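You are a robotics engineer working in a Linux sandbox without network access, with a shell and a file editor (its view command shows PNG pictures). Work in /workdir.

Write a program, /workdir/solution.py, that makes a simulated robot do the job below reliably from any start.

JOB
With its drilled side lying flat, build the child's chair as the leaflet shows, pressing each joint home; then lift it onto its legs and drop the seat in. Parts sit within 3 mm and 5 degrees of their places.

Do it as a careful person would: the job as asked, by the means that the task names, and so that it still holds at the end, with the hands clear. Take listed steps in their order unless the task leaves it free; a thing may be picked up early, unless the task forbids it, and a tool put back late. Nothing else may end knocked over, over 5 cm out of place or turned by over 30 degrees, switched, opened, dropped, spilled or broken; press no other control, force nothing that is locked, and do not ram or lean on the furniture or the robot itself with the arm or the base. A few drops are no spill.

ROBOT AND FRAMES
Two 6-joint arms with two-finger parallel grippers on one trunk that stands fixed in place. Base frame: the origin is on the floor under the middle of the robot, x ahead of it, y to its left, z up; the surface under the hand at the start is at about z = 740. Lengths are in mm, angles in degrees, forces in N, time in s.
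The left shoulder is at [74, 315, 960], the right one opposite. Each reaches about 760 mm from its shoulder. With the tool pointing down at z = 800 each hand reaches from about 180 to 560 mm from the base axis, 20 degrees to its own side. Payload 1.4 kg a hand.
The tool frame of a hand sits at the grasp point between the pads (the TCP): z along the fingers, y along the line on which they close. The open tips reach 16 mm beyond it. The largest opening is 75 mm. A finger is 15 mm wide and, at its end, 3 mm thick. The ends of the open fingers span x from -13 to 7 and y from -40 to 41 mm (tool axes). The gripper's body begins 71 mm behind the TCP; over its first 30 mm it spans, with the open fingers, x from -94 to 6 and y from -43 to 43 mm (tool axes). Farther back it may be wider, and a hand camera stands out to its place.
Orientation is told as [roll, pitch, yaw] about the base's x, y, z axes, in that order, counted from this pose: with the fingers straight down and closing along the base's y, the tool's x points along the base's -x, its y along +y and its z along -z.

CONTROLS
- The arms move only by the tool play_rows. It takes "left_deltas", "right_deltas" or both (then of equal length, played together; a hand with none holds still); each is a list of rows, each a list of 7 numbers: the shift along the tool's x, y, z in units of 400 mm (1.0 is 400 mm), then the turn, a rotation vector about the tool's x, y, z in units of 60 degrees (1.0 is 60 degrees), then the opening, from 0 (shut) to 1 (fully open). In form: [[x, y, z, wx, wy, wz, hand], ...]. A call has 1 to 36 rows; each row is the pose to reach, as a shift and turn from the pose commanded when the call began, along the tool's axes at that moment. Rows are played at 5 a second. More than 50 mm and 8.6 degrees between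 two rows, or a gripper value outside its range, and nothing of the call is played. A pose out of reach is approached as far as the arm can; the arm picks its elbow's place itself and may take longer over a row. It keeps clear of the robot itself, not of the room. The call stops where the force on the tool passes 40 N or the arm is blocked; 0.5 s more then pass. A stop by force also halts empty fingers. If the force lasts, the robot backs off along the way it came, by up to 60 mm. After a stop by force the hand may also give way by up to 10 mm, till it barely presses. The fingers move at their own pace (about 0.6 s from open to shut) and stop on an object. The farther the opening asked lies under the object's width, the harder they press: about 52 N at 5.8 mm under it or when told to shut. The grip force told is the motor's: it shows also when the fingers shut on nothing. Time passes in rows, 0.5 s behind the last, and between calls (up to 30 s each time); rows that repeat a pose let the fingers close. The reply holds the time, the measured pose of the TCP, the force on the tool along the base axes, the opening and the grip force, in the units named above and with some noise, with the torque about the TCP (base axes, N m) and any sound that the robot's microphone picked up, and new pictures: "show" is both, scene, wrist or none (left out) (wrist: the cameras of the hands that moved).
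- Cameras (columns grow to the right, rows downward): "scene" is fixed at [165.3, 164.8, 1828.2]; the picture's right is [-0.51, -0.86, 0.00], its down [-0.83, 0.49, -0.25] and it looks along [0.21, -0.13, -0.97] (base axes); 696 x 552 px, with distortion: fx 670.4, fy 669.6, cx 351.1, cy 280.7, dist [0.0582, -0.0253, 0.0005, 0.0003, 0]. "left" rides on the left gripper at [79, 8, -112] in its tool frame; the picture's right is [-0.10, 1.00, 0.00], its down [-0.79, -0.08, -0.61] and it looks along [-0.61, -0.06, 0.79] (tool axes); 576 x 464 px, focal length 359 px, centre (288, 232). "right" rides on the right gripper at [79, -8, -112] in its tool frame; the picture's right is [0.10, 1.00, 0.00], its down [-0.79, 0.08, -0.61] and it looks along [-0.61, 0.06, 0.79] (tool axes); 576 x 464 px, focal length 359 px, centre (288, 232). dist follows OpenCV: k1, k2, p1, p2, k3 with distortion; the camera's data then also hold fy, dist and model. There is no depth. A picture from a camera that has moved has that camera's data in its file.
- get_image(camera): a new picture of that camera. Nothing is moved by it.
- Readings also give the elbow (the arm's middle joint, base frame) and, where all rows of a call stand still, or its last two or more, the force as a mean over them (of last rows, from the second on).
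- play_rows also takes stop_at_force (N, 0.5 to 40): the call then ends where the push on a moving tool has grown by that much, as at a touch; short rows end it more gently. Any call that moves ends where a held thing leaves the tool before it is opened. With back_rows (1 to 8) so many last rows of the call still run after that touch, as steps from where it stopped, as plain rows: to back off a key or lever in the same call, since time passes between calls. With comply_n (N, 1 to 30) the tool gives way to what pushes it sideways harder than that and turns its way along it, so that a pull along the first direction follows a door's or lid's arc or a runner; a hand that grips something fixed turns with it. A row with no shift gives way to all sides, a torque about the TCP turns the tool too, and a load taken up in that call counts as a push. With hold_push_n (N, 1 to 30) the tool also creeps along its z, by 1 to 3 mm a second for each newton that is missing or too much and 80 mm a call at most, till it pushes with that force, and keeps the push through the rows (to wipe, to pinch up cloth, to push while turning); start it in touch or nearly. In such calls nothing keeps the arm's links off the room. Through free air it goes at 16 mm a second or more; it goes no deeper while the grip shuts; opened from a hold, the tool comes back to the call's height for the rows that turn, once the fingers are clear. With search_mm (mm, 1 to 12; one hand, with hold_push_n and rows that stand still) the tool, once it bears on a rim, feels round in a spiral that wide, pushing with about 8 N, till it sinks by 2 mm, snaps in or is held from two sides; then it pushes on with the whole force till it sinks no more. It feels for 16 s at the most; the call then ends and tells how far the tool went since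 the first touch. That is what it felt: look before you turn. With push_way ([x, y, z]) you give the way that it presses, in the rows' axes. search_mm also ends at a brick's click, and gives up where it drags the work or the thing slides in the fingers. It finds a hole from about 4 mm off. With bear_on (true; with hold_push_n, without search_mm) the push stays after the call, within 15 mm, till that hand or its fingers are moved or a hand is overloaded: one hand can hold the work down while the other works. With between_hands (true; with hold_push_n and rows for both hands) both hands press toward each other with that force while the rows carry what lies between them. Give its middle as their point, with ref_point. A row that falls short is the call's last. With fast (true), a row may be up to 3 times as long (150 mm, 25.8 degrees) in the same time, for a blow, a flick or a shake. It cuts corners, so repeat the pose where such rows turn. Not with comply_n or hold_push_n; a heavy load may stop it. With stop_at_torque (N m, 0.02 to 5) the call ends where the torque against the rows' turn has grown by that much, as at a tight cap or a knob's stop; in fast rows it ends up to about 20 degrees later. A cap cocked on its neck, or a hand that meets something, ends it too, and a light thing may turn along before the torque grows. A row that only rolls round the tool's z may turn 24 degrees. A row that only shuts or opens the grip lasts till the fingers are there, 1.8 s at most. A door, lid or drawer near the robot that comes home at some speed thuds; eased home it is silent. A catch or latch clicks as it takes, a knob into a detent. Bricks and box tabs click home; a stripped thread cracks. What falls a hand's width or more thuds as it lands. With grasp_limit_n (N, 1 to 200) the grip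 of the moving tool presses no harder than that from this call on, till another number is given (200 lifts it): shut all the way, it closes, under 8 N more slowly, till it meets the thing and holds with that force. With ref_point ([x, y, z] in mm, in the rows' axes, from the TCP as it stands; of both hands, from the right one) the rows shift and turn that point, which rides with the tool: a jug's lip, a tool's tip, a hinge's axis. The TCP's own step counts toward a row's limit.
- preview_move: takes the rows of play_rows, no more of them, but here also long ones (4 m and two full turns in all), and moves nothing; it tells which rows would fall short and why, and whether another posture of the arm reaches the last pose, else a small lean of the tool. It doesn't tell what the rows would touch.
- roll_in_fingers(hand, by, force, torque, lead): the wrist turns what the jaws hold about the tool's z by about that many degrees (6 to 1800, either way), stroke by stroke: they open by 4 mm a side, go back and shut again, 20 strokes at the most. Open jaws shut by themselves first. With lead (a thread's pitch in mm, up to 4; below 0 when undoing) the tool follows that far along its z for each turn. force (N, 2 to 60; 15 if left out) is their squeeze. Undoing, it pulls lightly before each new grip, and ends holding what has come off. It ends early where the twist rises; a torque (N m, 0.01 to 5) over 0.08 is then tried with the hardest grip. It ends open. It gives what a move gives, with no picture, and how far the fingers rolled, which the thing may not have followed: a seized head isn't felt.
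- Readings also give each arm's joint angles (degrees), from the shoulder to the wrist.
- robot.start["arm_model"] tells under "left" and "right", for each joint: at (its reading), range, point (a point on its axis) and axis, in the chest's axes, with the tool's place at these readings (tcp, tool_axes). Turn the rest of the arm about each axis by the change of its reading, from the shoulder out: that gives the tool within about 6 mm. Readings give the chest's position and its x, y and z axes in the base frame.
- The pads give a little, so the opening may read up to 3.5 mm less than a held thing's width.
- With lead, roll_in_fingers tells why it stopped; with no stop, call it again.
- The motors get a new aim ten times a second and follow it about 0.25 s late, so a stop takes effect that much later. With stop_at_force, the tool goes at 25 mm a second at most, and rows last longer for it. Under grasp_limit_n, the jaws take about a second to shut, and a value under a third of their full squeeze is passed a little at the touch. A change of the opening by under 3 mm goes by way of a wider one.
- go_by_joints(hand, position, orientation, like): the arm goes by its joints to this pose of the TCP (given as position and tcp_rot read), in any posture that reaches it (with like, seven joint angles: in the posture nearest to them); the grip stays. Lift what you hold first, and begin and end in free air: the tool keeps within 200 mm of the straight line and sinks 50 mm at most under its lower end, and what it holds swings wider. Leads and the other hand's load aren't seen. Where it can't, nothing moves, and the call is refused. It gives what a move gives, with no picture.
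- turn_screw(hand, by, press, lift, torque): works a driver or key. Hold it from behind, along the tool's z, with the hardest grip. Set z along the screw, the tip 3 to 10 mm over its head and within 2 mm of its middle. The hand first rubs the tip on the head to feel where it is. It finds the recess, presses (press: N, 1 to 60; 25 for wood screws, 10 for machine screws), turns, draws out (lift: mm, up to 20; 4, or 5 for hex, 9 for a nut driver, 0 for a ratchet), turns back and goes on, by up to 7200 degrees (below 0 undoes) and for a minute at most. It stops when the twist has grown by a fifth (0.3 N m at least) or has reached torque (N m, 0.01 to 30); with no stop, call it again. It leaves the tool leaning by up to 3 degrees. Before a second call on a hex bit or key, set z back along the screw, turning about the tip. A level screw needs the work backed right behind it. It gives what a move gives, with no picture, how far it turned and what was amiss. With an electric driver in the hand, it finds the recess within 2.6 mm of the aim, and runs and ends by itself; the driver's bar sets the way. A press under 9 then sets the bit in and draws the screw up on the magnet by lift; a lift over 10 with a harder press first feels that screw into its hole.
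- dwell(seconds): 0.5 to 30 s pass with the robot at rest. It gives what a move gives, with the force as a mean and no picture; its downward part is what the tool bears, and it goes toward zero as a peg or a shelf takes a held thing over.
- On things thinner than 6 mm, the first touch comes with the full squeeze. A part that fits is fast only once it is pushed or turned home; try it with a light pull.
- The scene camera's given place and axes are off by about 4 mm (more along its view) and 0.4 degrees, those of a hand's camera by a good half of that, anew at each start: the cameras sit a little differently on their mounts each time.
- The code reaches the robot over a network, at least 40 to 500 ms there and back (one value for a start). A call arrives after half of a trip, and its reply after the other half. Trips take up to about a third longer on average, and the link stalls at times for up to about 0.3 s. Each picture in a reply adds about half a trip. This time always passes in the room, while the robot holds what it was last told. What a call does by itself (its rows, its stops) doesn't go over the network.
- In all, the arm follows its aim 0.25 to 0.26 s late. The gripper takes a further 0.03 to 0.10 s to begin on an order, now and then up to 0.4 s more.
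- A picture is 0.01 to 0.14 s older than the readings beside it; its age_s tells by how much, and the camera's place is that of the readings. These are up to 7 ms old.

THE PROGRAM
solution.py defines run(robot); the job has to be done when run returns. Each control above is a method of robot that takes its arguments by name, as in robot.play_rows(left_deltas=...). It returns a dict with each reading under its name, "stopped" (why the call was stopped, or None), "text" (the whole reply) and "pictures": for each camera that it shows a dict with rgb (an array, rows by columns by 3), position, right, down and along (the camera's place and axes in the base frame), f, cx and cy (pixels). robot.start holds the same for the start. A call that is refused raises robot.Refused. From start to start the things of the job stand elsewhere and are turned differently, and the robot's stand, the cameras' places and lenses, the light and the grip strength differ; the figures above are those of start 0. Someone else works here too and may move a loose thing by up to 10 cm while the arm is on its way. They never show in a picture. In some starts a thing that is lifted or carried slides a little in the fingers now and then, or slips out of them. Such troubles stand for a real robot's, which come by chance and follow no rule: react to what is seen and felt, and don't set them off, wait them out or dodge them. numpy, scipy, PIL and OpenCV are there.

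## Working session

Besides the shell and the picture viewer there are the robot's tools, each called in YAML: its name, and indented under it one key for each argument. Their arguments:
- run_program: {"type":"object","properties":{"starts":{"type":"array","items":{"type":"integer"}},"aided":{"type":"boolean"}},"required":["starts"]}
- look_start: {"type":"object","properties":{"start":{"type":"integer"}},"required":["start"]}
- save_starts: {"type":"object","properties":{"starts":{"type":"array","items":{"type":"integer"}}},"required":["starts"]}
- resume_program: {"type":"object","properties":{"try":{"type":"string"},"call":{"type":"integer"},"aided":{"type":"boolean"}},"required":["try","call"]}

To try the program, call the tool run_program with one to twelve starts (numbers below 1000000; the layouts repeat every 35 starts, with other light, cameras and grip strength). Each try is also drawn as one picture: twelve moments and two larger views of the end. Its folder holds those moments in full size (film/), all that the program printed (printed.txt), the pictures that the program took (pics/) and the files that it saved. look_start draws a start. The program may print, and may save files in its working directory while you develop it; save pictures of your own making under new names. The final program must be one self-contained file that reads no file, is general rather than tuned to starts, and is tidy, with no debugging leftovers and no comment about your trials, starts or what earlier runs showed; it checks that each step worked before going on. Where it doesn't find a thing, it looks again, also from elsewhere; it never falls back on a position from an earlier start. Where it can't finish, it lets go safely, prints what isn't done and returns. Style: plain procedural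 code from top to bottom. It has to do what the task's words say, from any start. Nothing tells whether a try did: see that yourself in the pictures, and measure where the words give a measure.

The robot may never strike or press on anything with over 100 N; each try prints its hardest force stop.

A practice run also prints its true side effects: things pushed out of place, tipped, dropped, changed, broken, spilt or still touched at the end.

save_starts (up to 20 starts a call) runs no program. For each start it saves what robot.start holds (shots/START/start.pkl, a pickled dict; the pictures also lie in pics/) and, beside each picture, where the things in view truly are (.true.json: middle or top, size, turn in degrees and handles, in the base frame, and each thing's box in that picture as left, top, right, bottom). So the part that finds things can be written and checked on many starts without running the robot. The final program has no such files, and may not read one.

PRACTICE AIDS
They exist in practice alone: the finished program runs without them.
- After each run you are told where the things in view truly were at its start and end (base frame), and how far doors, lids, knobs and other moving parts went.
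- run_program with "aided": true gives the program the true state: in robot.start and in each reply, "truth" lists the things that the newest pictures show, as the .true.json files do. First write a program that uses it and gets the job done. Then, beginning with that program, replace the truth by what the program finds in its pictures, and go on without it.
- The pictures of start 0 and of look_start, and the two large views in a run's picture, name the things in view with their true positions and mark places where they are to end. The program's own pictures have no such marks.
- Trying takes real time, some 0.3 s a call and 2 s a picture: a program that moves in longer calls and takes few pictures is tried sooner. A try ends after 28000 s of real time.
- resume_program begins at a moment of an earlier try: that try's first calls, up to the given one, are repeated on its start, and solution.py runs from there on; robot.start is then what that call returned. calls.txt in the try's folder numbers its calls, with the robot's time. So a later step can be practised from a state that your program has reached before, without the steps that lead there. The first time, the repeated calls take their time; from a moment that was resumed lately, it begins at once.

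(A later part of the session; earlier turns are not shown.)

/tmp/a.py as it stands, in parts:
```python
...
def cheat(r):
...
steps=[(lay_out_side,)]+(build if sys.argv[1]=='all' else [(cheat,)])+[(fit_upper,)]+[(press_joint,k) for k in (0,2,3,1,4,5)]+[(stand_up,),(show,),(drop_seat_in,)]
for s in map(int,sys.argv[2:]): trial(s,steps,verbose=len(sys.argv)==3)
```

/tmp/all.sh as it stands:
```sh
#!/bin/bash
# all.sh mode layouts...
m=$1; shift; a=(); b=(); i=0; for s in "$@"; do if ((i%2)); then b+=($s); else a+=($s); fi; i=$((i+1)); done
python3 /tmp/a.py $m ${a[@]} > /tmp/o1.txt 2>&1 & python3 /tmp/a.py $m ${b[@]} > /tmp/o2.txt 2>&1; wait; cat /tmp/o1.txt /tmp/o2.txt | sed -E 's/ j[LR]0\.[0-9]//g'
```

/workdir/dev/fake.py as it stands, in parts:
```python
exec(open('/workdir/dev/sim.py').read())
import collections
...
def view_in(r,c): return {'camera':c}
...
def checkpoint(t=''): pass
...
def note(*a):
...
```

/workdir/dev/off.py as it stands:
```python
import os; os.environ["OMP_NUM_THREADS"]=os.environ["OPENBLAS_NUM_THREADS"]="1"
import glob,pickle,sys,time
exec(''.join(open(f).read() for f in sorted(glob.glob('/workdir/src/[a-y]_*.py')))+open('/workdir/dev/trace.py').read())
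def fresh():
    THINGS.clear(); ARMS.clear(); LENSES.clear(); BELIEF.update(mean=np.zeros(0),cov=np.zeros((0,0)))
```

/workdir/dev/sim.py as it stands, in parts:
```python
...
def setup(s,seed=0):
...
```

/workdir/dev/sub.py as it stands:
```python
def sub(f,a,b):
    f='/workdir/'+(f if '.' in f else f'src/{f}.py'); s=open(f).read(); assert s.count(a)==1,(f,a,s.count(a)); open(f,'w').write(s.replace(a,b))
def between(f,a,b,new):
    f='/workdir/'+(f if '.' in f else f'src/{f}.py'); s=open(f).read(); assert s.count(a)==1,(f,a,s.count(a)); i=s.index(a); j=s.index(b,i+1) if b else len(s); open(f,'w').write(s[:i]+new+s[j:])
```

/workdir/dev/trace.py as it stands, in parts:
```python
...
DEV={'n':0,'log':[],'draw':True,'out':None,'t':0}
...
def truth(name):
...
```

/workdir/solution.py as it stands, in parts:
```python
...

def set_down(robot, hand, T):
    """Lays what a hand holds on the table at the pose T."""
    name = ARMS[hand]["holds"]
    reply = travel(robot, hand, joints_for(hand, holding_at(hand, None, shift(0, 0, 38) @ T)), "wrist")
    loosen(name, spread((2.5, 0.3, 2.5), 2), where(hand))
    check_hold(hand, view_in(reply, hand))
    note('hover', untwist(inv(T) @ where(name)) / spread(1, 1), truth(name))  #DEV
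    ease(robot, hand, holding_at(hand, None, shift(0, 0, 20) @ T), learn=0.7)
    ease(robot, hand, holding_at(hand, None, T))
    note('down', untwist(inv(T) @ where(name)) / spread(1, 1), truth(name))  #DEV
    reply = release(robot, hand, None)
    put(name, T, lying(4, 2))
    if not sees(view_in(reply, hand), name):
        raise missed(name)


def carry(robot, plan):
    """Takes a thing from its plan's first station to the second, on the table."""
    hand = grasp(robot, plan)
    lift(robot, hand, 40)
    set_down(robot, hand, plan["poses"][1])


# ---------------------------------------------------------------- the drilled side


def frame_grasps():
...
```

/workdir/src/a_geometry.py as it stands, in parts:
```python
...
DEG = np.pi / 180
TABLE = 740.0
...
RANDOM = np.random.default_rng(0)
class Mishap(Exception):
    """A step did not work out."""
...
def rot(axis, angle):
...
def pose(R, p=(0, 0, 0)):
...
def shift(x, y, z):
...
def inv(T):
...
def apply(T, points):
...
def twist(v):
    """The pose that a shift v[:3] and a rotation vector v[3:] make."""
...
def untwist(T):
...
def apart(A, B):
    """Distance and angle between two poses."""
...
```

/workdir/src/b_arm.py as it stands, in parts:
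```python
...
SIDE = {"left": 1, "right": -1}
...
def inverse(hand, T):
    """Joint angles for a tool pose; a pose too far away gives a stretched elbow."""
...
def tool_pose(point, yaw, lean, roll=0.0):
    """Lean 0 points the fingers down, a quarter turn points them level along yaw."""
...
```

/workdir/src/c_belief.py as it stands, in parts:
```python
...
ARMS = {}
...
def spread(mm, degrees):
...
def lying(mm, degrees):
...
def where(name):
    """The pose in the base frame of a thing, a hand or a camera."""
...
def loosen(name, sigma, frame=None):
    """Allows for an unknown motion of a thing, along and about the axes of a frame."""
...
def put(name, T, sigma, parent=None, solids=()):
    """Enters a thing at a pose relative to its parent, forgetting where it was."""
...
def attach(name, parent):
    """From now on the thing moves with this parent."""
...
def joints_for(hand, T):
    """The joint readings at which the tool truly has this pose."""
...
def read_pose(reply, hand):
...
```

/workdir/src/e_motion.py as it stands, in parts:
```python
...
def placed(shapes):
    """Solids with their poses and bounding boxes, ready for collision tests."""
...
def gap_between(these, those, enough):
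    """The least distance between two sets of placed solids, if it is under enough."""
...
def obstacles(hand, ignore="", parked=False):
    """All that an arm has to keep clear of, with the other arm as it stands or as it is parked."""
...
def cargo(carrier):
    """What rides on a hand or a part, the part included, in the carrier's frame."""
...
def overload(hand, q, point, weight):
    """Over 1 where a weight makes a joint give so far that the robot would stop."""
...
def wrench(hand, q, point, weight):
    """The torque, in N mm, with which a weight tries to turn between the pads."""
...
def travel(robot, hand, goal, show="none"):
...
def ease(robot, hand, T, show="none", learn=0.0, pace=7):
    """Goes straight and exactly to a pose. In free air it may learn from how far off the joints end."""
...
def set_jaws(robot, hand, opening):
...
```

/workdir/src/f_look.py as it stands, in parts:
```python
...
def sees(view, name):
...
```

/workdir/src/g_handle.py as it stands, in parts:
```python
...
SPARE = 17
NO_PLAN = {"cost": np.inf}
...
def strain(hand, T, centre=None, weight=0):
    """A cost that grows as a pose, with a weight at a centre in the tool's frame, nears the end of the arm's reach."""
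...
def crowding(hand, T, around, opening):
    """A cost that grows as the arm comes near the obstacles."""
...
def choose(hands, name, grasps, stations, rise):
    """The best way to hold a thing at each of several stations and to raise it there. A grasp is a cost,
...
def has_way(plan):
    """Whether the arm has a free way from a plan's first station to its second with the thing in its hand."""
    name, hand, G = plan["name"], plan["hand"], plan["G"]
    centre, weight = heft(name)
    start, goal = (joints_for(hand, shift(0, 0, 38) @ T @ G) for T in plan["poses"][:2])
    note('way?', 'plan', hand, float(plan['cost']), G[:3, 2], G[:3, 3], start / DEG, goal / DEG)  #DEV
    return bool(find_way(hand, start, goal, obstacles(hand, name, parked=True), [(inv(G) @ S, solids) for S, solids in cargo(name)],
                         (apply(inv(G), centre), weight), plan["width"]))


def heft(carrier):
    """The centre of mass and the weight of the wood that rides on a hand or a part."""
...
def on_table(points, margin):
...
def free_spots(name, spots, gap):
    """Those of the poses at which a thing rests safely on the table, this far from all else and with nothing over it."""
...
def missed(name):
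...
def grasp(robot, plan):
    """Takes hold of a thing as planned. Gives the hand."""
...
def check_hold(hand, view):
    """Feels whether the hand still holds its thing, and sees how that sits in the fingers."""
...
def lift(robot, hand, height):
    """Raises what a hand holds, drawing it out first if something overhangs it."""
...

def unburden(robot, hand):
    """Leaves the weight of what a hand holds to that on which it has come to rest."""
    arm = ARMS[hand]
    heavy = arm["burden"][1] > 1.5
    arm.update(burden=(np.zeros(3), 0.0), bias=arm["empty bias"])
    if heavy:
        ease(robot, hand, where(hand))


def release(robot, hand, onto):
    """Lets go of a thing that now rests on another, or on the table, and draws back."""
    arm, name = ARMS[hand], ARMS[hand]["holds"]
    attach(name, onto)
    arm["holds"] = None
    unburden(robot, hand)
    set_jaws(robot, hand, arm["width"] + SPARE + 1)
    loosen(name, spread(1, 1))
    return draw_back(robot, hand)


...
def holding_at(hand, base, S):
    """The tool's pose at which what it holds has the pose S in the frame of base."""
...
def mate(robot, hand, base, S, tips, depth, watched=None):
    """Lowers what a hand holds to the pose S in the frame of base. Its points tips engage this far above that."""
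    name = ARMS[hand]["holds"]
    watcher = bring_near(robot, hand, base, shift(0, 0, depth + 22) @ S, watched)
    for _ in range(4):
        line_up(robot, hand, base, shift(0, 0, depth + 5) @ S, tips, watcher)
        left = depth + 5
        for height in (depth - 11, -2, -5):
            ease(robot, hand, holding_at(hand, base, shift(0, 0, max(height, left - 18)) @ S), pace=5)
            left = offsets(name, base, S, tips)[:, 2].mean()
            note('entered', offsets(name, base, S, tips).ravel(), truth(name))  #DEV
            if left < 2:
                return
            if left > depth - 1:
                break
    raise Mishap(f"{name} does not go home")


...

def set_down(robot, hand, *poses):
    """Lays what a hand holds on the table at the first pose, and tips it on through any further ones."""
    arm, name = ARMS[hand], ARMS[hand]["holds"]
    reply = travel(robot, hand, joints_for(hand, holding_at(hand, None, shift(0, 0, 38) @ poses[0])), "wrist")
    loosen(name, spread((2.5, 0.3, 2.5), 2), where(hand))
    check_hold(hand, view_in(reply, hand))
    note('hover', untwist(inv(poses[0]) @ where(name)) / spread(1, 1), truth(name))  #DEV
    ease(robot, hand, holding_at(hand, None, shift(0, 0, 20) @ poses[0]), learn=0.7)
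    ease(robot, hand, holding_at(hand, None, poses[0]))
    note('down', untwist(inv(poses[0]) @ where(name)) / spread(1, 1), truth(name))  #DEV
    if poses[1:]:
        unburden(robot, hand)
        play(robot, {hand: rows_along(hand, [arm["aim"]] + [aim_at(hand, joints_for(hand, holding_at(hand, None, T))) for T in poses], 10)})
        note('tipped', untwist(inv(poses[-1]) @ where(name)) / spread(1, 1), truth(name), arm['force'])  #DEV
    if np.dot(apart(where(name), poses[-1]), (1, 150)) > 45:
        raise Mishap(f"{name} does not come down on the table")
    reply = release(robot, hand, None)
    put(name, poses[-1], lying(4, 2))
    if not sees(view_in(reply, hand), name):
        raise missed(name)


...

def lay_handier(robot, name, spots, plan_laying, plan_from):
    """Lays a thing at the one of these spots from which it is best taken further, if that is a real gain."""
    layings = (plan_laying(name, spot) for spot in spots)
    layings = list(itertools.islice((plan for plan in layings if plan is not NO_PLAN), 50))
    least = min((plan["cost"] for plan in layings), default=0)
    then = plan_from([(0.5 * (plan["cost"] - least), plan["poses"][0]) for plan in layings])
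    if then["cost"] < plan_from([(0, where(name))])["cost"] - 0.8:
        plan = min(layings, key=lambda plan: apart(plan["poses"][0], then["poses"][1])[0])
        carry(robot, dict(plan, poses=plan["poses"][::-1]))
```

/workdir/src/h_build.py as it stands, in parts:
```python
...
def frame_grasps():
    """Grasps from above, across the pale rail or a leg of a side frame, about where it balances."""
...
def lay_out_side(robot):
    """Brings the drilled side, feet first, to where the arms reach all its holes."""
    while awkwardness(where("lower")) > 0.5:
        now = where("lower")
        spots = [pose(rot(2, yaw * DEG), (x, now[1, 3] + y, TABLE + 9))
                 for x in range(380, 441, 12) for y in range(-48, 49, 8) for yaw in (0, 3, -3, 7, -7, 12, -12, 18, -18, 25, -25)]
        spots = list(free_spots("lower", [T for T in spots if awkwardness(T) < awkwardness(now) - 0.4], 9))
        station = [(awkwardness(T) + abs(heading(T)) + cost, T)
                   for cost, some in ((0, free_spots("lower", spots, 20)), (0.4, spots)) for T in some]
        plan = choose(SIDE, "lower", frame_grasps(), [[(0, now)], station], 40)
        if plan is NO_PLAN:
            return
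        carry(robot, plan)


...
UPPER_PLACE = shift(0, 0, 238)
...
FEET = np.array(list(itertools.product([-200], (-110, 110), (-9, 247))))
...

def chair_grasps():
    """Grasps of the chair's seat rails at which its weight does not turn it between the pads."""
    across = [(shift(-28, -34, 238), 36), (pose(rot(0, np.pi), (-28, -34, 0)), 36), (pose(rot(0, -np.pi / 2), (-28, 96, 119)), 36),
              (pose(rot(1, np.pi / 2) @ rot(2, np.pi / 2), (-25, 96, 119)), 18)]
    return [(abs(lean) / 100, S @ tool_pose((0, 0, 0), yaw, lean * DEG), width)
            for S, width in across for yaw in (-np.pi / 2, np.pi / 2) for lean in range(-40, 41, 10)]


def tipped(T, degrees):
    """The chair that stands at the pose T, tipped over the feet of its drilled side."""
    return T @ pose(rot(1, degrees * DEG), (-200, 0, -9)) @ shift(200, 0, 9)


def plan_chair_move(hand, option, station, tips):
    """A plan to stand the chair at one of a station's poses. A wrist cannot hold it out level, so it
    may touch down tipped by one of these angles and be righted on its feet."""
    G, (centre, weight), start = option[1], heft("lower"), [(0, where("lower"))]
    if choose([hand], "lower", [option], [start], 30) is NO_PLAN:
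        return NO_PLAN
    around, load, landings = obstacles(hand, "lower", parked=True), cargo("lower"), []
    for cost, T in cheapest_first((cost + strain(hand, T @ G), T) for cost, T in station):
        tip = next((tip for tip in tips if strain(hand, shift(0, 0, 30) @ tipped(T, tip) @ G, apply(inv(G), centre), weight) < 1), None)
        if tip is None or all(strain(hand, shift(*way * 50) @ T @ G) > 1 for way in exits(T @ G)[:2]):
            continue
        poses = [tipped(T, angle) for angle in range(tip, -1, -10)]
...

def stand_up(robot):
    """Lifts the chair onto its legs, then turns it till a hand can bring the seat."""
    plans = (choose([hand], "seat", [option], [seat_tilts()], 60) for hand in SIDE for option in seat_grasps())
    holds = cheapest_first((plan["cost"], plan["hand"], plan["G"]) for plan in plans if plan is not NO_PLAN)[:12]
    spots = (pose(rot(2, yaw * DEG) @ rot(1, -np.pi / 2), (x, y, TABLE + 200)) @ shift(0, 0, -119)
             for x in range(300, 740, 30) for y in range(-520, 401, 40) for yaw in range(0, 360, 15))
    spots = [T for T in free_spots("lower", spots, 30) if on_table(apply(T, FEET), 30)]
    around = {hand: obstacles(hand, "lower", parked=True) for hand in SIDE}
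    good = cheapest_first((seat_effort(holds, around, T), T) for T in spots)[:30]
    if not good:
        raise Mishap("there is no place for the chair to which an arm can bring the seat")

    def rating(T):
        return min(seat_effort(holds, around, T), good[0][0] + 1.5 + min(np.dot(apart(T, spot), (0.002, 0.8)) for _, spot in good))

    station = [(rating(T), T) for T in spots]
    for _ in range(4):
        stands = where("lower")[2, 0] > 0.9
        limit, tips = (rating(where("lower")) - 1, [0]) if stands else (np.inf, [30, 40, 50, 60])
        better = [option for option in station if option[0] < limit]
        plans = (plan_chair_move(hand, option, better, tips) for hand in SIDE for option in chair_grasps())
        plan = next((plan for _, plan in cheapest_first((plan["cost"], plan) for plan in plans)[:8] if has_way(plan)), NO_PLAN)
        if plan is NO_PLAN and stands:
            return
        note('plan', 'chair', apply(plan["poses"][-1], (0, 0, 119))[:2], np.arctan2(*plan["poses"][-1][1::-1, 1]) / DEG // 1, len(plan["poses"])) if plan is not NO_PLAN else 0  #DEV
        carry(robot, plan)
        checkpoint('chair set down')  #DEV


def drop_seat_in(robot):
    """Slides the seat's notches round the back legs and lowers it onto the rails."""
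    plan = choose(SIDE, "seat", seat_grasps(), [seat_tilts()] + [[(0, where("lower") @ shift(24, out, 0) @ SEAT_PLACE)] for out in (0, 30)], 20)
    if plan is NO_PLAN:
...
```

```bash
cd /workdir; cat > /tmp/c.py <<'E'
exec(open('/tmp/a.py').read().split('for s in map')[0])
np.set_printoptions(precision=1)
for s in (32,):
    ox,oy=setup(s); lay_out_side(None); cheat(None); put('upper',UPPER_PLACE,np.zeros(6),'lower'); print(where('lower')[:2,3],heft('lower'))
    c,w=heft('lower')
    for h in SIDE:
        for o in chair_grasps():
            G=o[1]; A=shift(0,0,30)@where('lower')@G; q=inverse(h,A)
            if strain(h,A)<9: print(h,G[:3,3],G[:3,2],strain(h,A),overload(h,q,apply(inv(G),c),w),wrench(h,q,apply(inv(G),c),w),choose([h],'lower',[o],[[(0,where('lower'))]],30)['cost'])
E
python3 /tmp/c.py end
```

```text
[404. -16.] (array([ -9.1, -33.8, 119. ]), np.float64(9.217781856))
left [-28. -34. 238.] [ 0.  -0.5 -0.9] 0.07776112066793595 0.3236579856842126 1.4877321840001152 0.37776112066793593
left [-28. -34. 238.] [ 0.  -0.6 -0.8] 0 0.4393021840410502 1.4877321839997877 inf
left [-28.  96. 119.] [-0.  -0.8 -0.6] 0 0.8527409531901592 1196.823909096 inf
left [-28.  96. 119.] [-0.  -0.9 -0.5] 0 0.9357026886097439 1196.823909096 inf
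left [-28.  96. 119.] [-0.  -0.9 -0.3] 0.05267576616028402 0.963350915931393 1196.8239090959999 inf
left [-28.  96. 119.] [-0.  -1.  -0.2] 0.3525617202195852 0.8229621724608293 1196.823909096 inf
left [-28.  96. 119.] [ 0.  -0.9 -0.5] 0.46440748823974926 1.2393977973878612 1196.823909096 inf
left [-28.  96. 119.] [ 0.  -0.8 -0.6] 0.3967123034944094 1.2018412307074473 1196.823909096 inf
right [-28. -34. 238.] [-0.   0.6 -0.8] 0.6333000345508957 0.5474123673826677 1.4877321839997877 inf
right [-28. -34. 238.] [-0.   0.5 -0.9] 0.6902303737817789 0.46052917797861553 1.4877321839999187 inf
right [-28. -34. 238.] [ 0.   0.3 -0.9] 0.3023909559901217 0.27659557762309117 1.4877321840001807 0.5632349571185061
right [-28. -34. 238.] [ 0.   0.5 -0.9] 0.029897371551274476 0.280385151342169 1.4877321839999842 0.32989737155127447
right [-28. -34. 238.] [ 0.   0.6 -0.8] 0 0.3597431831366323 1.4877321839999187 0.4
```

```bash
cd /workdir; cat > /tmp/c.py <<'E'
exec(open('/tmp/a.py').read().split('for s in map')[0])
np.set_printoptions(precision=1)
for s in (32,):
    ox,oy=setup(s); lay_out_side(None); cheat(None); put('upper',UPPER_PLACE,np.zeros(6),'lower'); print(where('lower')[:2,3],heft('lower'))
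    c,w=heft('lower')
    spots = (pose(rot(2, yaw * DEG) @ rot(1, -np.pi / 2), (x, y, TABLE + 200)) @ shift(0, 0, -119)
             for x in range(300, 740, 30) for y in range(-520, 401, 40) for yaw in range(0, 360, 15))
    spots = [T for T in free_spots("lower", spots, 30) if on_table(apply(T, FEET), 30)]
    print(len(spots))
    for h in SIDE:
        around=obstacles(h,'lower',parked=True); load=cargo('lower')
        for o in chair_grasps():
            G=o[1]
            if choose([h],'lower',[o],[[(0,where('lower'))]],30) is NO_PLAN: continue
            ok=[T for T in spots if strain(h,T@G)<1]
            print(h,G[:3,2],len(ok))
            for T in ok[::max(1,len(ok)//8)]:
                print('    ',apply(T,(0,0,119))[:2],round(np.arctan2(T[1,1],T[0,1])/DEG-90)%360,inverse(h,T@G)/DEG,np.array([overload(h,inverse(h,shift(0,0,30)@tipped(T,t)@G),apply(inv(G),c),w) for t in (0,30,40,50,60)]),
                  np.array([strain(h,shift(0,0,30)@tipped(T,t)@G) for t in (0,30,40,50,60)]),np.array([gap_between(placed([(tipped(T,t) @ S, solids) for S, solids in load]), around, 25) for t in (0,30,40,50,60)]),crowding(h,T@G,around,53))
E
python3 /tmp/c.py end
```

```text
[404. -16.] (array([ -9.1, -33.8, 119. ]), np.float64(9.217781856))
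322
left [ 0.  -0.5 -0.9] 23
     [ 360. -440.] 270 [-55.6  69.6  67.9 -47.5  64.4  90. ] [1.3 1.2 1.  0.9 0.7] [ 0. inf inf inf inf] [ 25.   12.3  -0.6 -10.7 -21.7] 0.0
     [ 360. -360.] 270 [-50.3  58.2  93.6 -61.7  69.7  90. ] [1.2 1.1 1.  0.8 0.7] [0.1 inf inf inf inf] [25.  25.  25.  25.   6.6] 0.0
     [ 360. -280.] 270 [-43.5  50.6 112.  -72.5  76.5  90. ] [1.1 1.  0.9 0.8 0.6] [0.4 inf inf inf inf] [25 25 25 25 25] 0.0
     [390. -40.] 15 [-82.7  48.2 118.3 -76.4 -67.7  90. ] [0.5 0.7 0.8 0.8 0.8] [0.2 0.  0.  0.  inf] [ 25.    6.3 -31.2 -64.4 -89.6] inf
     [420.   0.] 15 [-77.3  44.9 127.5 -82.4 -62.3  90. ] [0.5 0.8 0.9 0.9 0.8] [0.4 0.  0.  0.  inf] [  25.   -13.7  -48.4  -81.2 -112.2] inf
     [420.  40.] 30 [-74.7  48.3 118.  -76.3 -74.7  90. ] [0.5 0.7 0.7 0.8 0.8] [0.2 0.  0.  0.  0.1] [  25.   -13.3  -44.4  -78.2 -111.7] inf
     [420.  80.] 45 [-70.   51.9 108.5 -70.5 -85.   90. ] [0.5 0.8 0.7 0.6 0.7] [0.6 0.  0.  0.  0. ] [ 25.    1.9 -28.1 -60.5 -94.5] inf
     [450.   0.] 30 [-72.4  53.6 104.3 -67.9 -72.4  90. ] [0.5 0.7 0.7 0.8 0.7] [0.1 0.  0.  0.  inf] [  25.   -33.   -62.9  -91.5 -122.6] inf
     [450.  40.] 30 [-70.7  49.2 115.5 -74.7 -70.7  90. ] [0.5 0.6 0.8 0.8 0.8] [0.1 0.  0.  0.  inf] [  25.   -33.   -62.9  -91.5 -122.6] inf
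     [480.   0.] 15 [-68.7  46.5 122.8 -79.3 -53.7  90. ] [0.7 1.  1.  1.  0.9] [0.3 0.  0.  inf inf] [  25.   -51.   -75.5 -101.7 -117.2] inf
     [480.  40.] 30 [-66.9  50.4 112.4 -72.8 -66.9  90. ] [0.5 0.7 0.8 0.8 0.8] [0.1 0.  0.  0.  inf] [  25.   -52.4  -80.4 -106.4 -129. ] inf
     [510.   0.] 15 [-64.7  47.7 119.6 -77.3 -49.7  90. ] [0.8 1.  1.  1.  0.9] [0.2 0.  0.  inf inf] [  25.   -66.5  -90.5 -101.7 -114.3] inf
right [ 0.   0.3 -0.9] 38
     [360. 120.] 0 [ 88.5  44.8 127.9 -82.7  68.5 -90. ] [0.4 0.8 0.8 0.8 0.8] [0.4 0.  0.  0.  inf] [ 25.   25.   -8.6 -46.6 -87.6] inf
     [390. 120.] 0 [ 83.9  45.  127.4 -82.4  63.9 -90. ] [0.5 0.8 0.9 0.9 0.8] [0.4 0.  0.  inf inf] [ 25.   18.4 -22.3 -60.5 -97.9] inf
     [420.  40.] 345 [ 79.7  45.  127.2 -82.2  74.7 -90. ] [0.4 0.7 0.8 0.8 0.7] [0.4 0.  0.  0.  inf] [ 25.   19.4   4.9 -17.7 -36. ] inf
     [420. 320.] 90 [ 38.8  64.5  79.2 -53.7 -71.2 -90. ] [1.1 1.  1.  0.8 0.7] [0.2 inf inf inf inf] [ 25.   20.3   8.   -7.3 -17.6] 0.0
     [450.  80.] 345 [ 76.6  49.4 114.9 -74.3  71.6 -90. ] [0.4 0.7 0.7 0.8 0.7] [0.1 0.  0.  inf inf] [ 25.   -1.4 -22.9 -22.7 -22.7] inf
     [450. 120.] 345 [ 77.8  54.1 103.2 -67.3  72.8 -90. ] [0.4 0.7 0.7 0.7 0.7] [0.1 0.  0.  inf inf] [ 25.   -0.6 -37.2 -54.5 -54.2] inf
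     [480.  80.] 330 [ 73.4  60.6  87.9 -58.5  83.4 -90. ] [0.4 0.9 0.8 0.7 0.6] [0.5 0.  0.4 inf inf] [ 25.  -33.1 -56.6 -76.9 -93.4] inf
     [480. 120.] 345 [ 74.2  55.  100.9 -66.   69.2 -90. ] [0.4 0.7 0.7 0.7 0.7] [0.  0.  0.6 inf inf] [ 25.  -20.6 -54.  -60.9 -60.5] inf
     [510.  80.] 0 [ 64.2  44.5 128.9 -83.3  44.2 -90. ] [1.  1.1 1.1 1.  0.8] [0.4 0.  0.  inf inf] [ 25.  -56.9 -85.7 -97.9 -97.9] inf
     [510. 160.] 345 [ 72.2  62.   84.6 -56.7  67.2 -90. ] [0.5 0.7 0.7 0.7 0.7] [0.  0.3 inf inf inf] [ 25.  -39.  -69.8 -98.3 -98.9] inf
right [ 0.   0.5 -0.9] 30
     [360. 320.] 90 [ 41.5  61.   86.9 -58.  -78.5 -90. ] [1.  0.9 0.9 0.7 0.6] [0.6 inf inf inf inf] [ 25.   20.3   8.   -7.3 -17.6] 0.0
     [390. 320.] 90 [ 39.3  65.   78.  -53.  -80.7 -90. ] [1.  0.9 0.8 0.7 0.6] [0.7 inf inf inf inf] [ 25.   20.3   8.   -7.3 -17.6] 0.0
     [420.  80.] 330 [ 80.8  54.4 102.5 -66.9  80.8 -90. ] [0.5 0.8 0.7 0.7 0.7] [0.3 0.  0.  0.  0.3] [ 25.   25.    3.4 -16.9 -33.4] inf
     [420. 120.] 345 [ 81.3  49.9 113.8 -73.7  66.3 -90. ] [0.5 0.7 0.8 0.8 0.8] [0.1 0.  0.  0.  inf] [ 25.   19.4 -20.1 -47.4 -48.1] inf
     [450.  80.] 330 [ 77.1  55.1 100.7 -65.8  77.1 -90. ] [0.5 0.7 0.7 0.7 0.7] [0.2 0.  0.  0.  inf] [ 25.   -3.1 -26.6 -46.9 -63.4] inf
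     [450. 120.] 345 [ 77.3  50.5 112.2 -72.7  62.3 -90. ] [0.5 0.8 0.9 0.9 0.8] [0.1 0.  0.  inf inf] [ 25.   -0.6 -37.2 -54.5 -54.2] inf
     [480.  40.] 330 [ 72.1  51.3 110.1 -71.4  72.1 -90. ] [0.5 0.7 0.7 0.8 0.8] [ 0.  0.  0.  0. inf] [ 25.  -33.1 -56.6  -3.5  -7.7] inf
     [480. 120.] 0 [ 68.4  44.5 128.9 -83.4  38.4 -90. ] [1.  1.2 1.1 1.1 0.9] [0.4 0.  0.  inf inf] [  25.   -39.   -69.8 -100.4 -129. ] inf
     [480. 160.] 330 [ 76.   69.4  68.2 -47.7  76.  -90. ] [0.5 0.8 0.7 0.6 0.7] [0.1 0.1 inf inf inf] [ 25.  -33.1 -23.7 -25.  -25.5] inf
     [510. 120.] 0 [ 64.2  45.5 125.8 -81.3  34.2 -90. ] [1.1 1.2 1.2 1.1 0.9] [0.3 0.  0.  inf inf] [  25.   -56.9  -85.7 -113.7 -129.4] inf
right [ 0.   0.6 -0.8] 27
     [390. 120.] 345 [ 84.6  46.5 123.  -79.4  59.6 -90. ] [0.5 0.8 0.9 1.  0.9] [0.3 0.  0.  0.  0. ] [ 25.   25.   -4.5 -41.9 -41.9] inf
     [420.  40.] 330 [ 79.9  46.6 122.6 -79.2  69.9 -90. ] [0.5 0.6 0.8 0.9 0.9] [0.3 0.  0.  0.  0. ] [25.  10.3  3.4 -3.7 -8. ] inf
     [420. 120.] 315 [ 80.5  68.4  70.4 -48.9  85.5 -90. ] [0.5 0.8 0.7 0.6 0.6] [0.6 0.  0.  0.  0. ] [25.  25.  20.3  3.8 -9.6] inf
     [420. 160.] 315 [ 81.2  79.   47.7 -36.7  86.2 -90. ] [0.5 0.9 0.8 0.6 0.6] [0.6 0.  0.  0.  0. ] [25.  25.  20.3  3.8 -9.6] inf
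     [450.  40.] 330 [ 75.6  47.2 120.9 -78.1  65.6 -90. ] [0.5 0.7 0.8 0.9 0.9] [0.2 0.  0.  0.  0. ] [ 25.   -3.1 -26.6  -4.9  -8.9] inf
     [450. 120.] 345 [ 76.   47.5 120.2 -77.7  51.  -90. ] [0.6 1.  1.  1.  0.9] [0.2 0.  0.  0.  inf] [ 25.   -0.6 -37.2 -54.5 -54.2] inf
     [480.  40.] 330 [ 71.5  48.1 118.6 -76.6  61.5 -90. ] [0.5 0.8 0.9 0.9 0.9] [0.2 0.  0.  0.  0. ] [ 25.  -33.1 -56.6  -3.5  -7.7] inf
     [480. 120.] 330 [ 74.5  57.4  95.3 -62.7  64.5 -90. ] [0.5 0.7 0.8 0.8 0.8] [ 0.  0.  0.  0. inf] [ 25.  -33.1  -0.9  -0.9  -0.9] inf
     [510.  80.] 345 [ 65.7  45.7 125.1 -80.8  40.7 -90. ] [0.9 1.1 1.1 1.1 1. ] [0.3 0.  0.  0.1 inf] [ 25.  -35.4 -35.6 -35.  -35.6] inf
```

```bash
cd /workdir; cat > /tmp/p.py <<'E'
import sys; sys.path.insert(0,'/workdir/dev')
from sub import *
between('g_handle','def set_down(','def lay_handier(','''def set_down(robot, hand, T):
    """Lays what a hand holds on the table at the pose T."""
    name = ARMS[hand]["holds"]
    reply = travel(robot, hand, joints_for(hand, holding_at(hand, None, shift(0, 0, 38) @ T)), "wrist")
    loosen(name, spread((2.5, 0.3, 2.5), 2), where(hand))
    check_hold(hand, view_in(reply, hand))
    note('hover', untwist(inv(T) @ where(name)) / spread(1, 1), truth(name))  #DEV
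    ease(robot, hand, holding_at(hand, None, shift(0, 0, 20) @ T), learn=0.7)
    ease(robot, hand, holding_at(hand, None, T))
    note('down', untwist(inv(T) @ where(name)) / spread(1, 1), truth(name))  #DEV
    if np.dot(apart(where(name), T), (1, 150)) > 35:
        raise Mishap(f"{name} does not come down on the table")
    reply = release(robot, hand, None)
    put(name, T, lying(4, 2))
    if not sees(view_in(reply, hand), name):
        raise missed(name)


def carry(robot, plan):
    """Takes a thing from its plan's second station to the first, on the table."""
    hand = grasp(robot, plan)
    lift(robot, hand, 40)
    set_down(robot, hand, plan["poses"][0])


''')
sub('g_handle','''        plan = min(layings, key=lambda plan: apart(plan["poses"][0], then["poses"][1])[0])
        carry(robot, dict(plan, poses=plan["poses"][::-1]))
''','''        carry(robot, min(layings, key=lambda plan: apart(plan["poses"][0], then["poses"][1])[0]))
''')
sub('h_build','''frame_grasps(), [[(0, now)], station], 40)''','''frame_grasps(), [station, [(0, now)]], 40)''')
between('g_handle','def unburden(','    set_jaws(robot, hand, arm["width"] + SPARE + 1)','''def release(robot, hand, onto):
    """Lets go of a thing that now rests on another, or on the table, and draws back."""
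    arm = ARMS[hand]
    name, heavy = arm["holds"], arm["burden"][1] > 1.5
    attach(name, onto)
    arm.update(holds=None, burden=(np.zeros(3), 0.0), bias=arm["empty bias"])
    if heavy:
        ease(robot, hand, where(hand))
''')
sub('g_handle',"from a plan's first station to its second with","between a plan's first two stations with")
between('h_build','def chair_grasps(','def stand_up(','''def chair_grasps():
    """Grasps of the chair's seat rails that are in line with its centre of mass."""
    across = [(shift(-28, -34, 238), 36), (pose(rot(0, np.pi), (-28, -34, 0)), 36), (pose(rot(0, -np.pi / 2), (-28, 96, 119)), 36),
              (pose(rot(1, np.pi / 2) @ rot(2, np.pi / 2), (-27, 96, 119)), 18)]
    return [(abs(lean) / 100, S @ tool_pose((0, 0, 0), yaw, lean * DEG), width)
            for S, width in across for yaw in (-np.pi / 2, np.pi / 2) for lean in range(-40, 41, 8)]


def plan_chair_move(ends, sources):
    """The best plan for the chair in which the arm also has a free way."""
    grasps = chair_grasps()
    for _ in range(6):
        plan = choose(SIDE, "lower", grasps, [ends, sources], 30)
        if plan is NO_PLAN or has_way(plan):
            return plan
        grasps = [option for option in grasps if option[1] is not plan["G"]]
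    return NO_PLAN


def plan_chair_laying(name, spot):
    return choose(SIDE, name, chair_grasps(), [[(0, spot)], [(0, where(name))]], 30)


''')
between('h_build','''    for _ in range(4):
        stands =''','def drop_seat_in(','''    if where("lower")[2, 0] < 0.9:
        spots = (pose(rot(2, yaw), (x, y, TABLE + 9)) for x, y, yaw in RANDOM.uniform((250, -400, -np.pi), (600, 400, np.pi), (6000, 3)))
        lay_handier(robot, "lower", free_spots("lower", spots, 20), plan_chair_laying, lambda sources: plan_chair_move(station, sources))
        carry(robot, plan_chair_move(station, [(0, where("lower"))]))
        checkpoint('chair stands')  #DEV
    for _ in range(3):
        note('chair', apply(where("lower"), (0, 0, 119))[:2], np.arctan2(*where("lower")[1::-1, 1]) / DEG // 1, rating(where("lower")))  #DEV
        limit = rating(where("lower")) - 1
        plan = plan_chair_move([option for option in station if option[0] < limit], [(0, where("lower"))])
        if plan is NO_PLAN:
            return
        carry(robot, plan)
        checkpoint('chair set down')  #DEV


''')
E
python3 /tmp/p.py; /tmp/all.sh end 0 2 6 7 13 30 8 11 15 16 17 18 19 20 21 22 32 3
```

```text
Still running in the background as job /tmp/bash_jobs.1000/cfe56cc29679 (pid 6032).
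```

```bash
cat /tmp/o1.txt /tmp/o2.txt | sed -E 's/ j[LR]0\.[0-9]//g'
```

```text
   chair [480. 320.] 90
0 [480. 439.] ok 113s sim 340 lL1.0 uL1.1 xL1.1 xR3.5 xR3.8 xR4.1 lL0.3 xL1.1 lL1.1 sR1.3
   chair [480. 320.] 90
6 [480. 439.] ok 77s sim 352 lR1.0 uL1.2 xL1.0 xL1.9 lL0.4 xL1.0 lL1.0 sR1.1
   chair [480. 280.] 90
13 [480. 399.] ok 123s sim 359 uL1.0 uR1.0 xR1.8 xR3.6 xR4.0 lR0.8 xR1.5 lR1.5 sR1.2
   chair [510. -80.] 75
8 [541.  35.] ok 88s sim 369 lR1.0 uR1.4 xR2.0 xR6.4 lR0.5 xR2.0 lR2.0 sR2.1
   chair [600.   0.] 90
15 [600. 119.] ok 115s sim 338 lR1.1 uL1.5 xR1.3 xR1.3 xR5.4 lR0.5 xR1.3 xR1.3 lR1.3 sR0.9
   chair [540.  40.] 90
17 [540. 159.] ok 94s sim 347 lR1.0 uR1.5 xR1.2 xR2.7 lR0.4 xR1.2 lR1.2 sR1.0
   chair [480. 320.] 90
2 [480. 439.] ok 88s sim 351 lL1.0 uL1.1 xL1.6 xR3.6 xR4.0 lL0.3 xL1.6 lL1.6 sR1.3
   chair [360. 240.] 90
7 [360. 359.] ok 71s sim 353 uL1.3 uR1.4 xR1.6 lR0.6 xR1.6 lR1.6 sR1.9
   chair [420.   0.] 150
30 [317.  59.] ok 90s sim 366 lR1.0 uL1.5 uR1.4 xR2.1 lR0.7 xR2.1 lR2.1 sR1.9
   chair [450. 120.] 105
11 [419. 235.] ok 74s sim 306 uL1.1 xR1.5 xR3.2 xR3.2 lL0.3 xR1.5 lR1.5 sR1.3
   chair [540.  80.] 45
16 [624. 164.] ok 96s sim 306 lL1.1 uL1.4 xR1.0 xL1.5 xL1.5 lL1.5 sR1.4
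   chair [540.  40.] 45
18 [624. 124.] ok 71s sim 299 lL1.3 uL1.1 xL0.9 xL1.4 xL1.4 lL1.4 sR1.4
   chair [480. 280.] 90
20 [480. 399.] ok 74s sim 300 uL1.3 xL1.4 xR4.0 xR4.2 lL0.4 xL1.4 lL1.4 sR1.1
```

```bash
cd /workdir; cat /tmp/o1.txt /tmp/o2.txt | sed -E 's/ j[LR]0\.[0-9]//g' | grep -E "^(19|21|32|22|3) "; cat > /tmp/f.py <<'E'
exec(open('/workdir/dev/off.py').read())
np.set_printoptions(precision=2)
for R in sorted(glob.glob('/workdir/runs/0[12][019]_*')):
    try: start,log=pickle.load(open(f'{R}/log.pkl','rb'))
    except Exception: continue
    if len(log)<80: continue
    cmd={h:read_pose(start,h) for h in SIDE}; D={(h,t):[] for h in SIDE for t in (0,1)}
    for n,(k,kw,r) in enumerate(log,1):
        if r.get('stopped') or 'out of reach' in r['text']: break
        for h in SIDE:
            d=kw.get(h+'_deltas')
            if not d: continue
            P=[cmd[h]@twist(np.array(x[:6])*spread(400,60)) for x in d]; cmd[h]=P[-1]
            if len(P)<5: continue
            Q=np.array([inverse(h,T) for T in P[-4:]]); dq=np.diff(Q[:,1]); trem=int(dq[0]*dq[1]<-1e-5)
            D[h,trem].append(np.r_[(inverse(h,read_pose(r,h))-Q[-1])/DEG,np.array(r[h+'_position'])-P[-1][:3,3]])
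    print(R[-12:])
    for (h,t),v in D.items():
        if len(v)>8: v=np.array(v); print('   ',h[0],t,len(v),'med',np.median(v,0)[:6],'half-iqr',(np.percentile(v,84,0)-np.percentile(v,16,0))/2)
E
python3 /tmp/f.py; grep -h placed runs/02[01]_*/notes.txt | awk '{printf "%s ", $4}'
```

```text
22 [480. 399.] ok 100s sim 306 uL1.7 xL1.5 xR3.7 xR4.0 lL0.5 xL1.4 lL1.4 sR1.2
s/019_start0
    l 0 51 med [-0.07  0.09  0.13 -0.21 -0.04 -0.01] half-iqr [0.14 0.54 0.47 0.29 0.32 0.2  1.62 1.53 3.48]
    l 1 39 med [-0.05  0.05  0.1  -0.01 -0.05  0.05] half-iqr [0.08 0.13 0.21 0.22 0.11 0.1  0.47 0.48 1.  ]
    r 0 30 med [-0.06  0.    0.18 -0.06  0.01  0.06] half-iqr [0.2  0.4  0.29 0.29 0.14 0.21 1.51 1.3  2.69]
    r 1 27 med [-0.05  0.07 -0.06  0.22  0.07  0.11] half-iqr [0.1  0.13 0.22 0.26 0.37 0.24 0.87 0.67 1.7 ]
/019_start16
    l 0 69 med [-0.    0.14  0.03 -0.26  0.06 -0.05] half-iqr [0.16 0.6  0.59 0.48 0.27 0.24 2.24 1.72 3.62]
    l 1 79 med [-0.06  0.09 -0.05  0.05 -0.03 -0.05] half-iqr [0.12 0.23 0.31 0.29 0.16 0.14 0.92 0.8  1.32]
    r 0 41 med [-0.08 -0.03  0.15  0.04 -0.02 -0.07] half-iqr [0.21 0.37 0.5  0.53 0.35 0.37 2.22 1.74 2.62]
    r 1 44 med [-0.05  0.06  0.09  0.26 -0.02 -0.04] half-iqr [0.09 0.22 0.35 0.64 0.3  0.21 1.57 1.02 1.81]
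s/019_start5
    l 0 39 med [-0.03  0.1  -0.08 -0.01 -0.07 -0.  ] half-iqr [0.16 0.52 0.58 0.26 0.16 0.22 1.87 1.14 2.57]
    l 1 22 med [ 0.01 -0.01 -0.16  0.21 -0.11  0.03] half-iqr [0.1  0.24 0.22 0.41 0.11 0.07 0.71 0.5  1.88]
    r 0 60 med [-0.04 -0.05  0.04 -0.05 -0.04 -0.01] half-iqr [0.18 0.46 0.43 0.35 0.32 0.22 1.77 1.54 3.15]
    r 1 63 med [-0.01 -0.   -0.03  0.19 -0.02  0.06] half-iqr [0.1  0.16 0.24 0.36 0.15 0.17 0.79 0.56 1.44]
/020_start12
    l 0 18 med [-0.03 -0.01 -0.08 -0.03 -0.09 -0.01] half-iqr [0.22 0.36 0.38 0.32 0.24 0.22 2.04 1.36 2.03]
    l 1 9 med [-0.01  0.   -0.48  0.37 -0.04  0.01] half-iqr [0.12 0.34 0.22 0.25 0.14 0.11 1.2  1.22 3.74]
    r 0 23 med [ 0.04  0.25 -0.05  0.03 -0.06  0.01] half-iqr [0.29 0.5  0.43 0.38 0.24 0.26 1.85 1.19 4.01]
    r 1 31 med [ 0.    0.25  0.1   0.2  -0.1   0.04] half-iqr [0.09 0.28 0.31 0.43 0.11 0.09 1.58 0.84 3.24]
/020_start24
    l 0 22 med [ 0.02  0.2   0.04 -0.25  0.07 -0.03] half-iqr [0.16 0.42 0.33 0.29 0.2  0.18 1.49 0.9  3.3 ]
    l 1 27 med [ 0.05  0.29 -0.06  0.23 -0.   -0.01] half-iqr [0.1  0.24 0.39 0.53 0.13 0.07 1.54 1.87 4.8 ]
    r 0 18 med [-0.02 -0.06  0.12 -0.11 -0.08  0.05] half-iqr [0.24 0.19 0.15 0.32 0.35 0.23 0.95 1.24 1.61]
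s/020_start7
    l 0 11 med [ 0.26 -0.09  0.28 -0.05  0.13  0.16] half-iqr [0.41 0.23 0.21 0.21 0.32 0.29 1.7  1.72 0.81]
    r 0 25 med [ 0.03 -0.01 -0.04 -0.03  0.07 -0.04] half-iqr [0.23 0.51 0.37 0.26 0.19 0.19 1.53 1.25 2.67]
    r 1 32 med [-0.02  0.2  -0.05  0.23 -0.03  0.04] half-iqr [0.06 0.24 0.26 0.29 0.12 0.14 1.02 0.74 2.88]
s/021_start1
    l 0 51 med [ 0.06 -0.02 -0.04 -0.17  0.04 -0.02] half-iqr [0.19 0.47 0.34 0.41 0.17 0.19 1.39 1.42 2.9 ]
    l 1 39 med [ 0.02 -0.05 -0.1   0.13 -0.05  0.01] half-iqr [0.09 0.16 0.18 0.22 0.1  0.08 0.73 0.76 1.42]
    r 0 62 med [-0.01  0.05  0.   -0.07 -0.02  0.02] half-iqr [0.18 0.37 0.39 0.42 0.26 0.28 1.53 1.26 2.6 ]
    r 1 43 med [-0.05  0.09 -0.    0.07 -0.04  0.07] half-iqr [0.1  0.15 0.14 0.22 0.34 0.17 0.67 0.53 1.41]
/021_start16
    l 0 111 med [-0.06  0.08  0.12 -0.21  0.01 -0.05] half-iqr [0.15 0.64 0.63 0.57 0.31 0.23 1.95 1.47 4.3 ]
    l 1 146 med [-0.07 -0.08  0.06 -0.   -0.07 -0.03] half-iqr [0.12 0.27 0.39 0.32 0.13 0.12 0.97 0.89 1.97]
    r 0 89 med [-0.    0.04  0.1  -0.04  0.08  0.04] half-iqr [0.23 0.45 0.41 0.4  0.37 0.26 2.11 1.28 3.06]
    r 1 75 med [0.   0.05 0.03 0.38 0.01 0.03] half-iqr [0.1  0.22 0.26 0.5  0.16 0.13 1.51 0.77 3.96]
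s/021_start3
    l 0 54 med [ 0.    0.04  0.04 -0.28 -0.02  0.07] half-iqr [0.13 0.6  0.56 0.52 0.24 0.19 1.7  1.06 3.37]
    l 1 51 med [ 0.01  0.05 -0.08  0.07 -0.04  0.09] half-iqr [0.13 0.22 0.35 0.25 0.13 0.13 1.03 0.85 1.38]
    r 0 72 med [-0.03  0.09  0.1  -0.13 -0.1  -0.01] half-iqr [0.25 0.45 0.48 0.47 0.26 0.25 2.01 1.48 2.91]
    r 1 44 med [-0.06  0.17 -0.06  0.09 -0.16 -0.05] half-iqr [0.11 0.21 0.33 0.3  0.23 0.15 1.15 0.67 1.65]
/021_start32
    l 0 112 med [-0.01 -0.07  0.24 -0.38 -0.05  0.06] half-iqr [0.17 0.81 0.77 0.92 0.23 0.2  2.25 2.48 5.12]
    l 1 117 med [-0.03  0.01  0.12 -0.1  -0.12  0.09] half-iqr [0.12 0.26 0.33 0.29 0.13 0.12 0.97 0.81 1.25]
    r 0 67 med [ 0.04 -0.    0.04 -0.02 -0.02  0.06] half-iqr [0.21 0.5  0.42 0.45 0.31 0.26 1.96 1.64 3.26]
    r 1 55 med [ 0.03  0.23 -0.08  0.05 -0.06  0.06] half-iqr [0.11 0.24 0.32 0.35 0.21 0.16 1.11 1.   2.11]
1.0 None 1.0 0.93 1.0 None 1.0 0.86 0.89 1.0 1.0 1.0 0.92 1.0 1.0 1.0 1.0 1.0 0.94 1.0 0.42 1.0 None 1.0 1.0 1.0 1.0 1.0 0.97 0.97 1.0 1.0 1.0 1.0 0.93 1.0 0.95 0.4 None 1.0 1.0 1.0 
```

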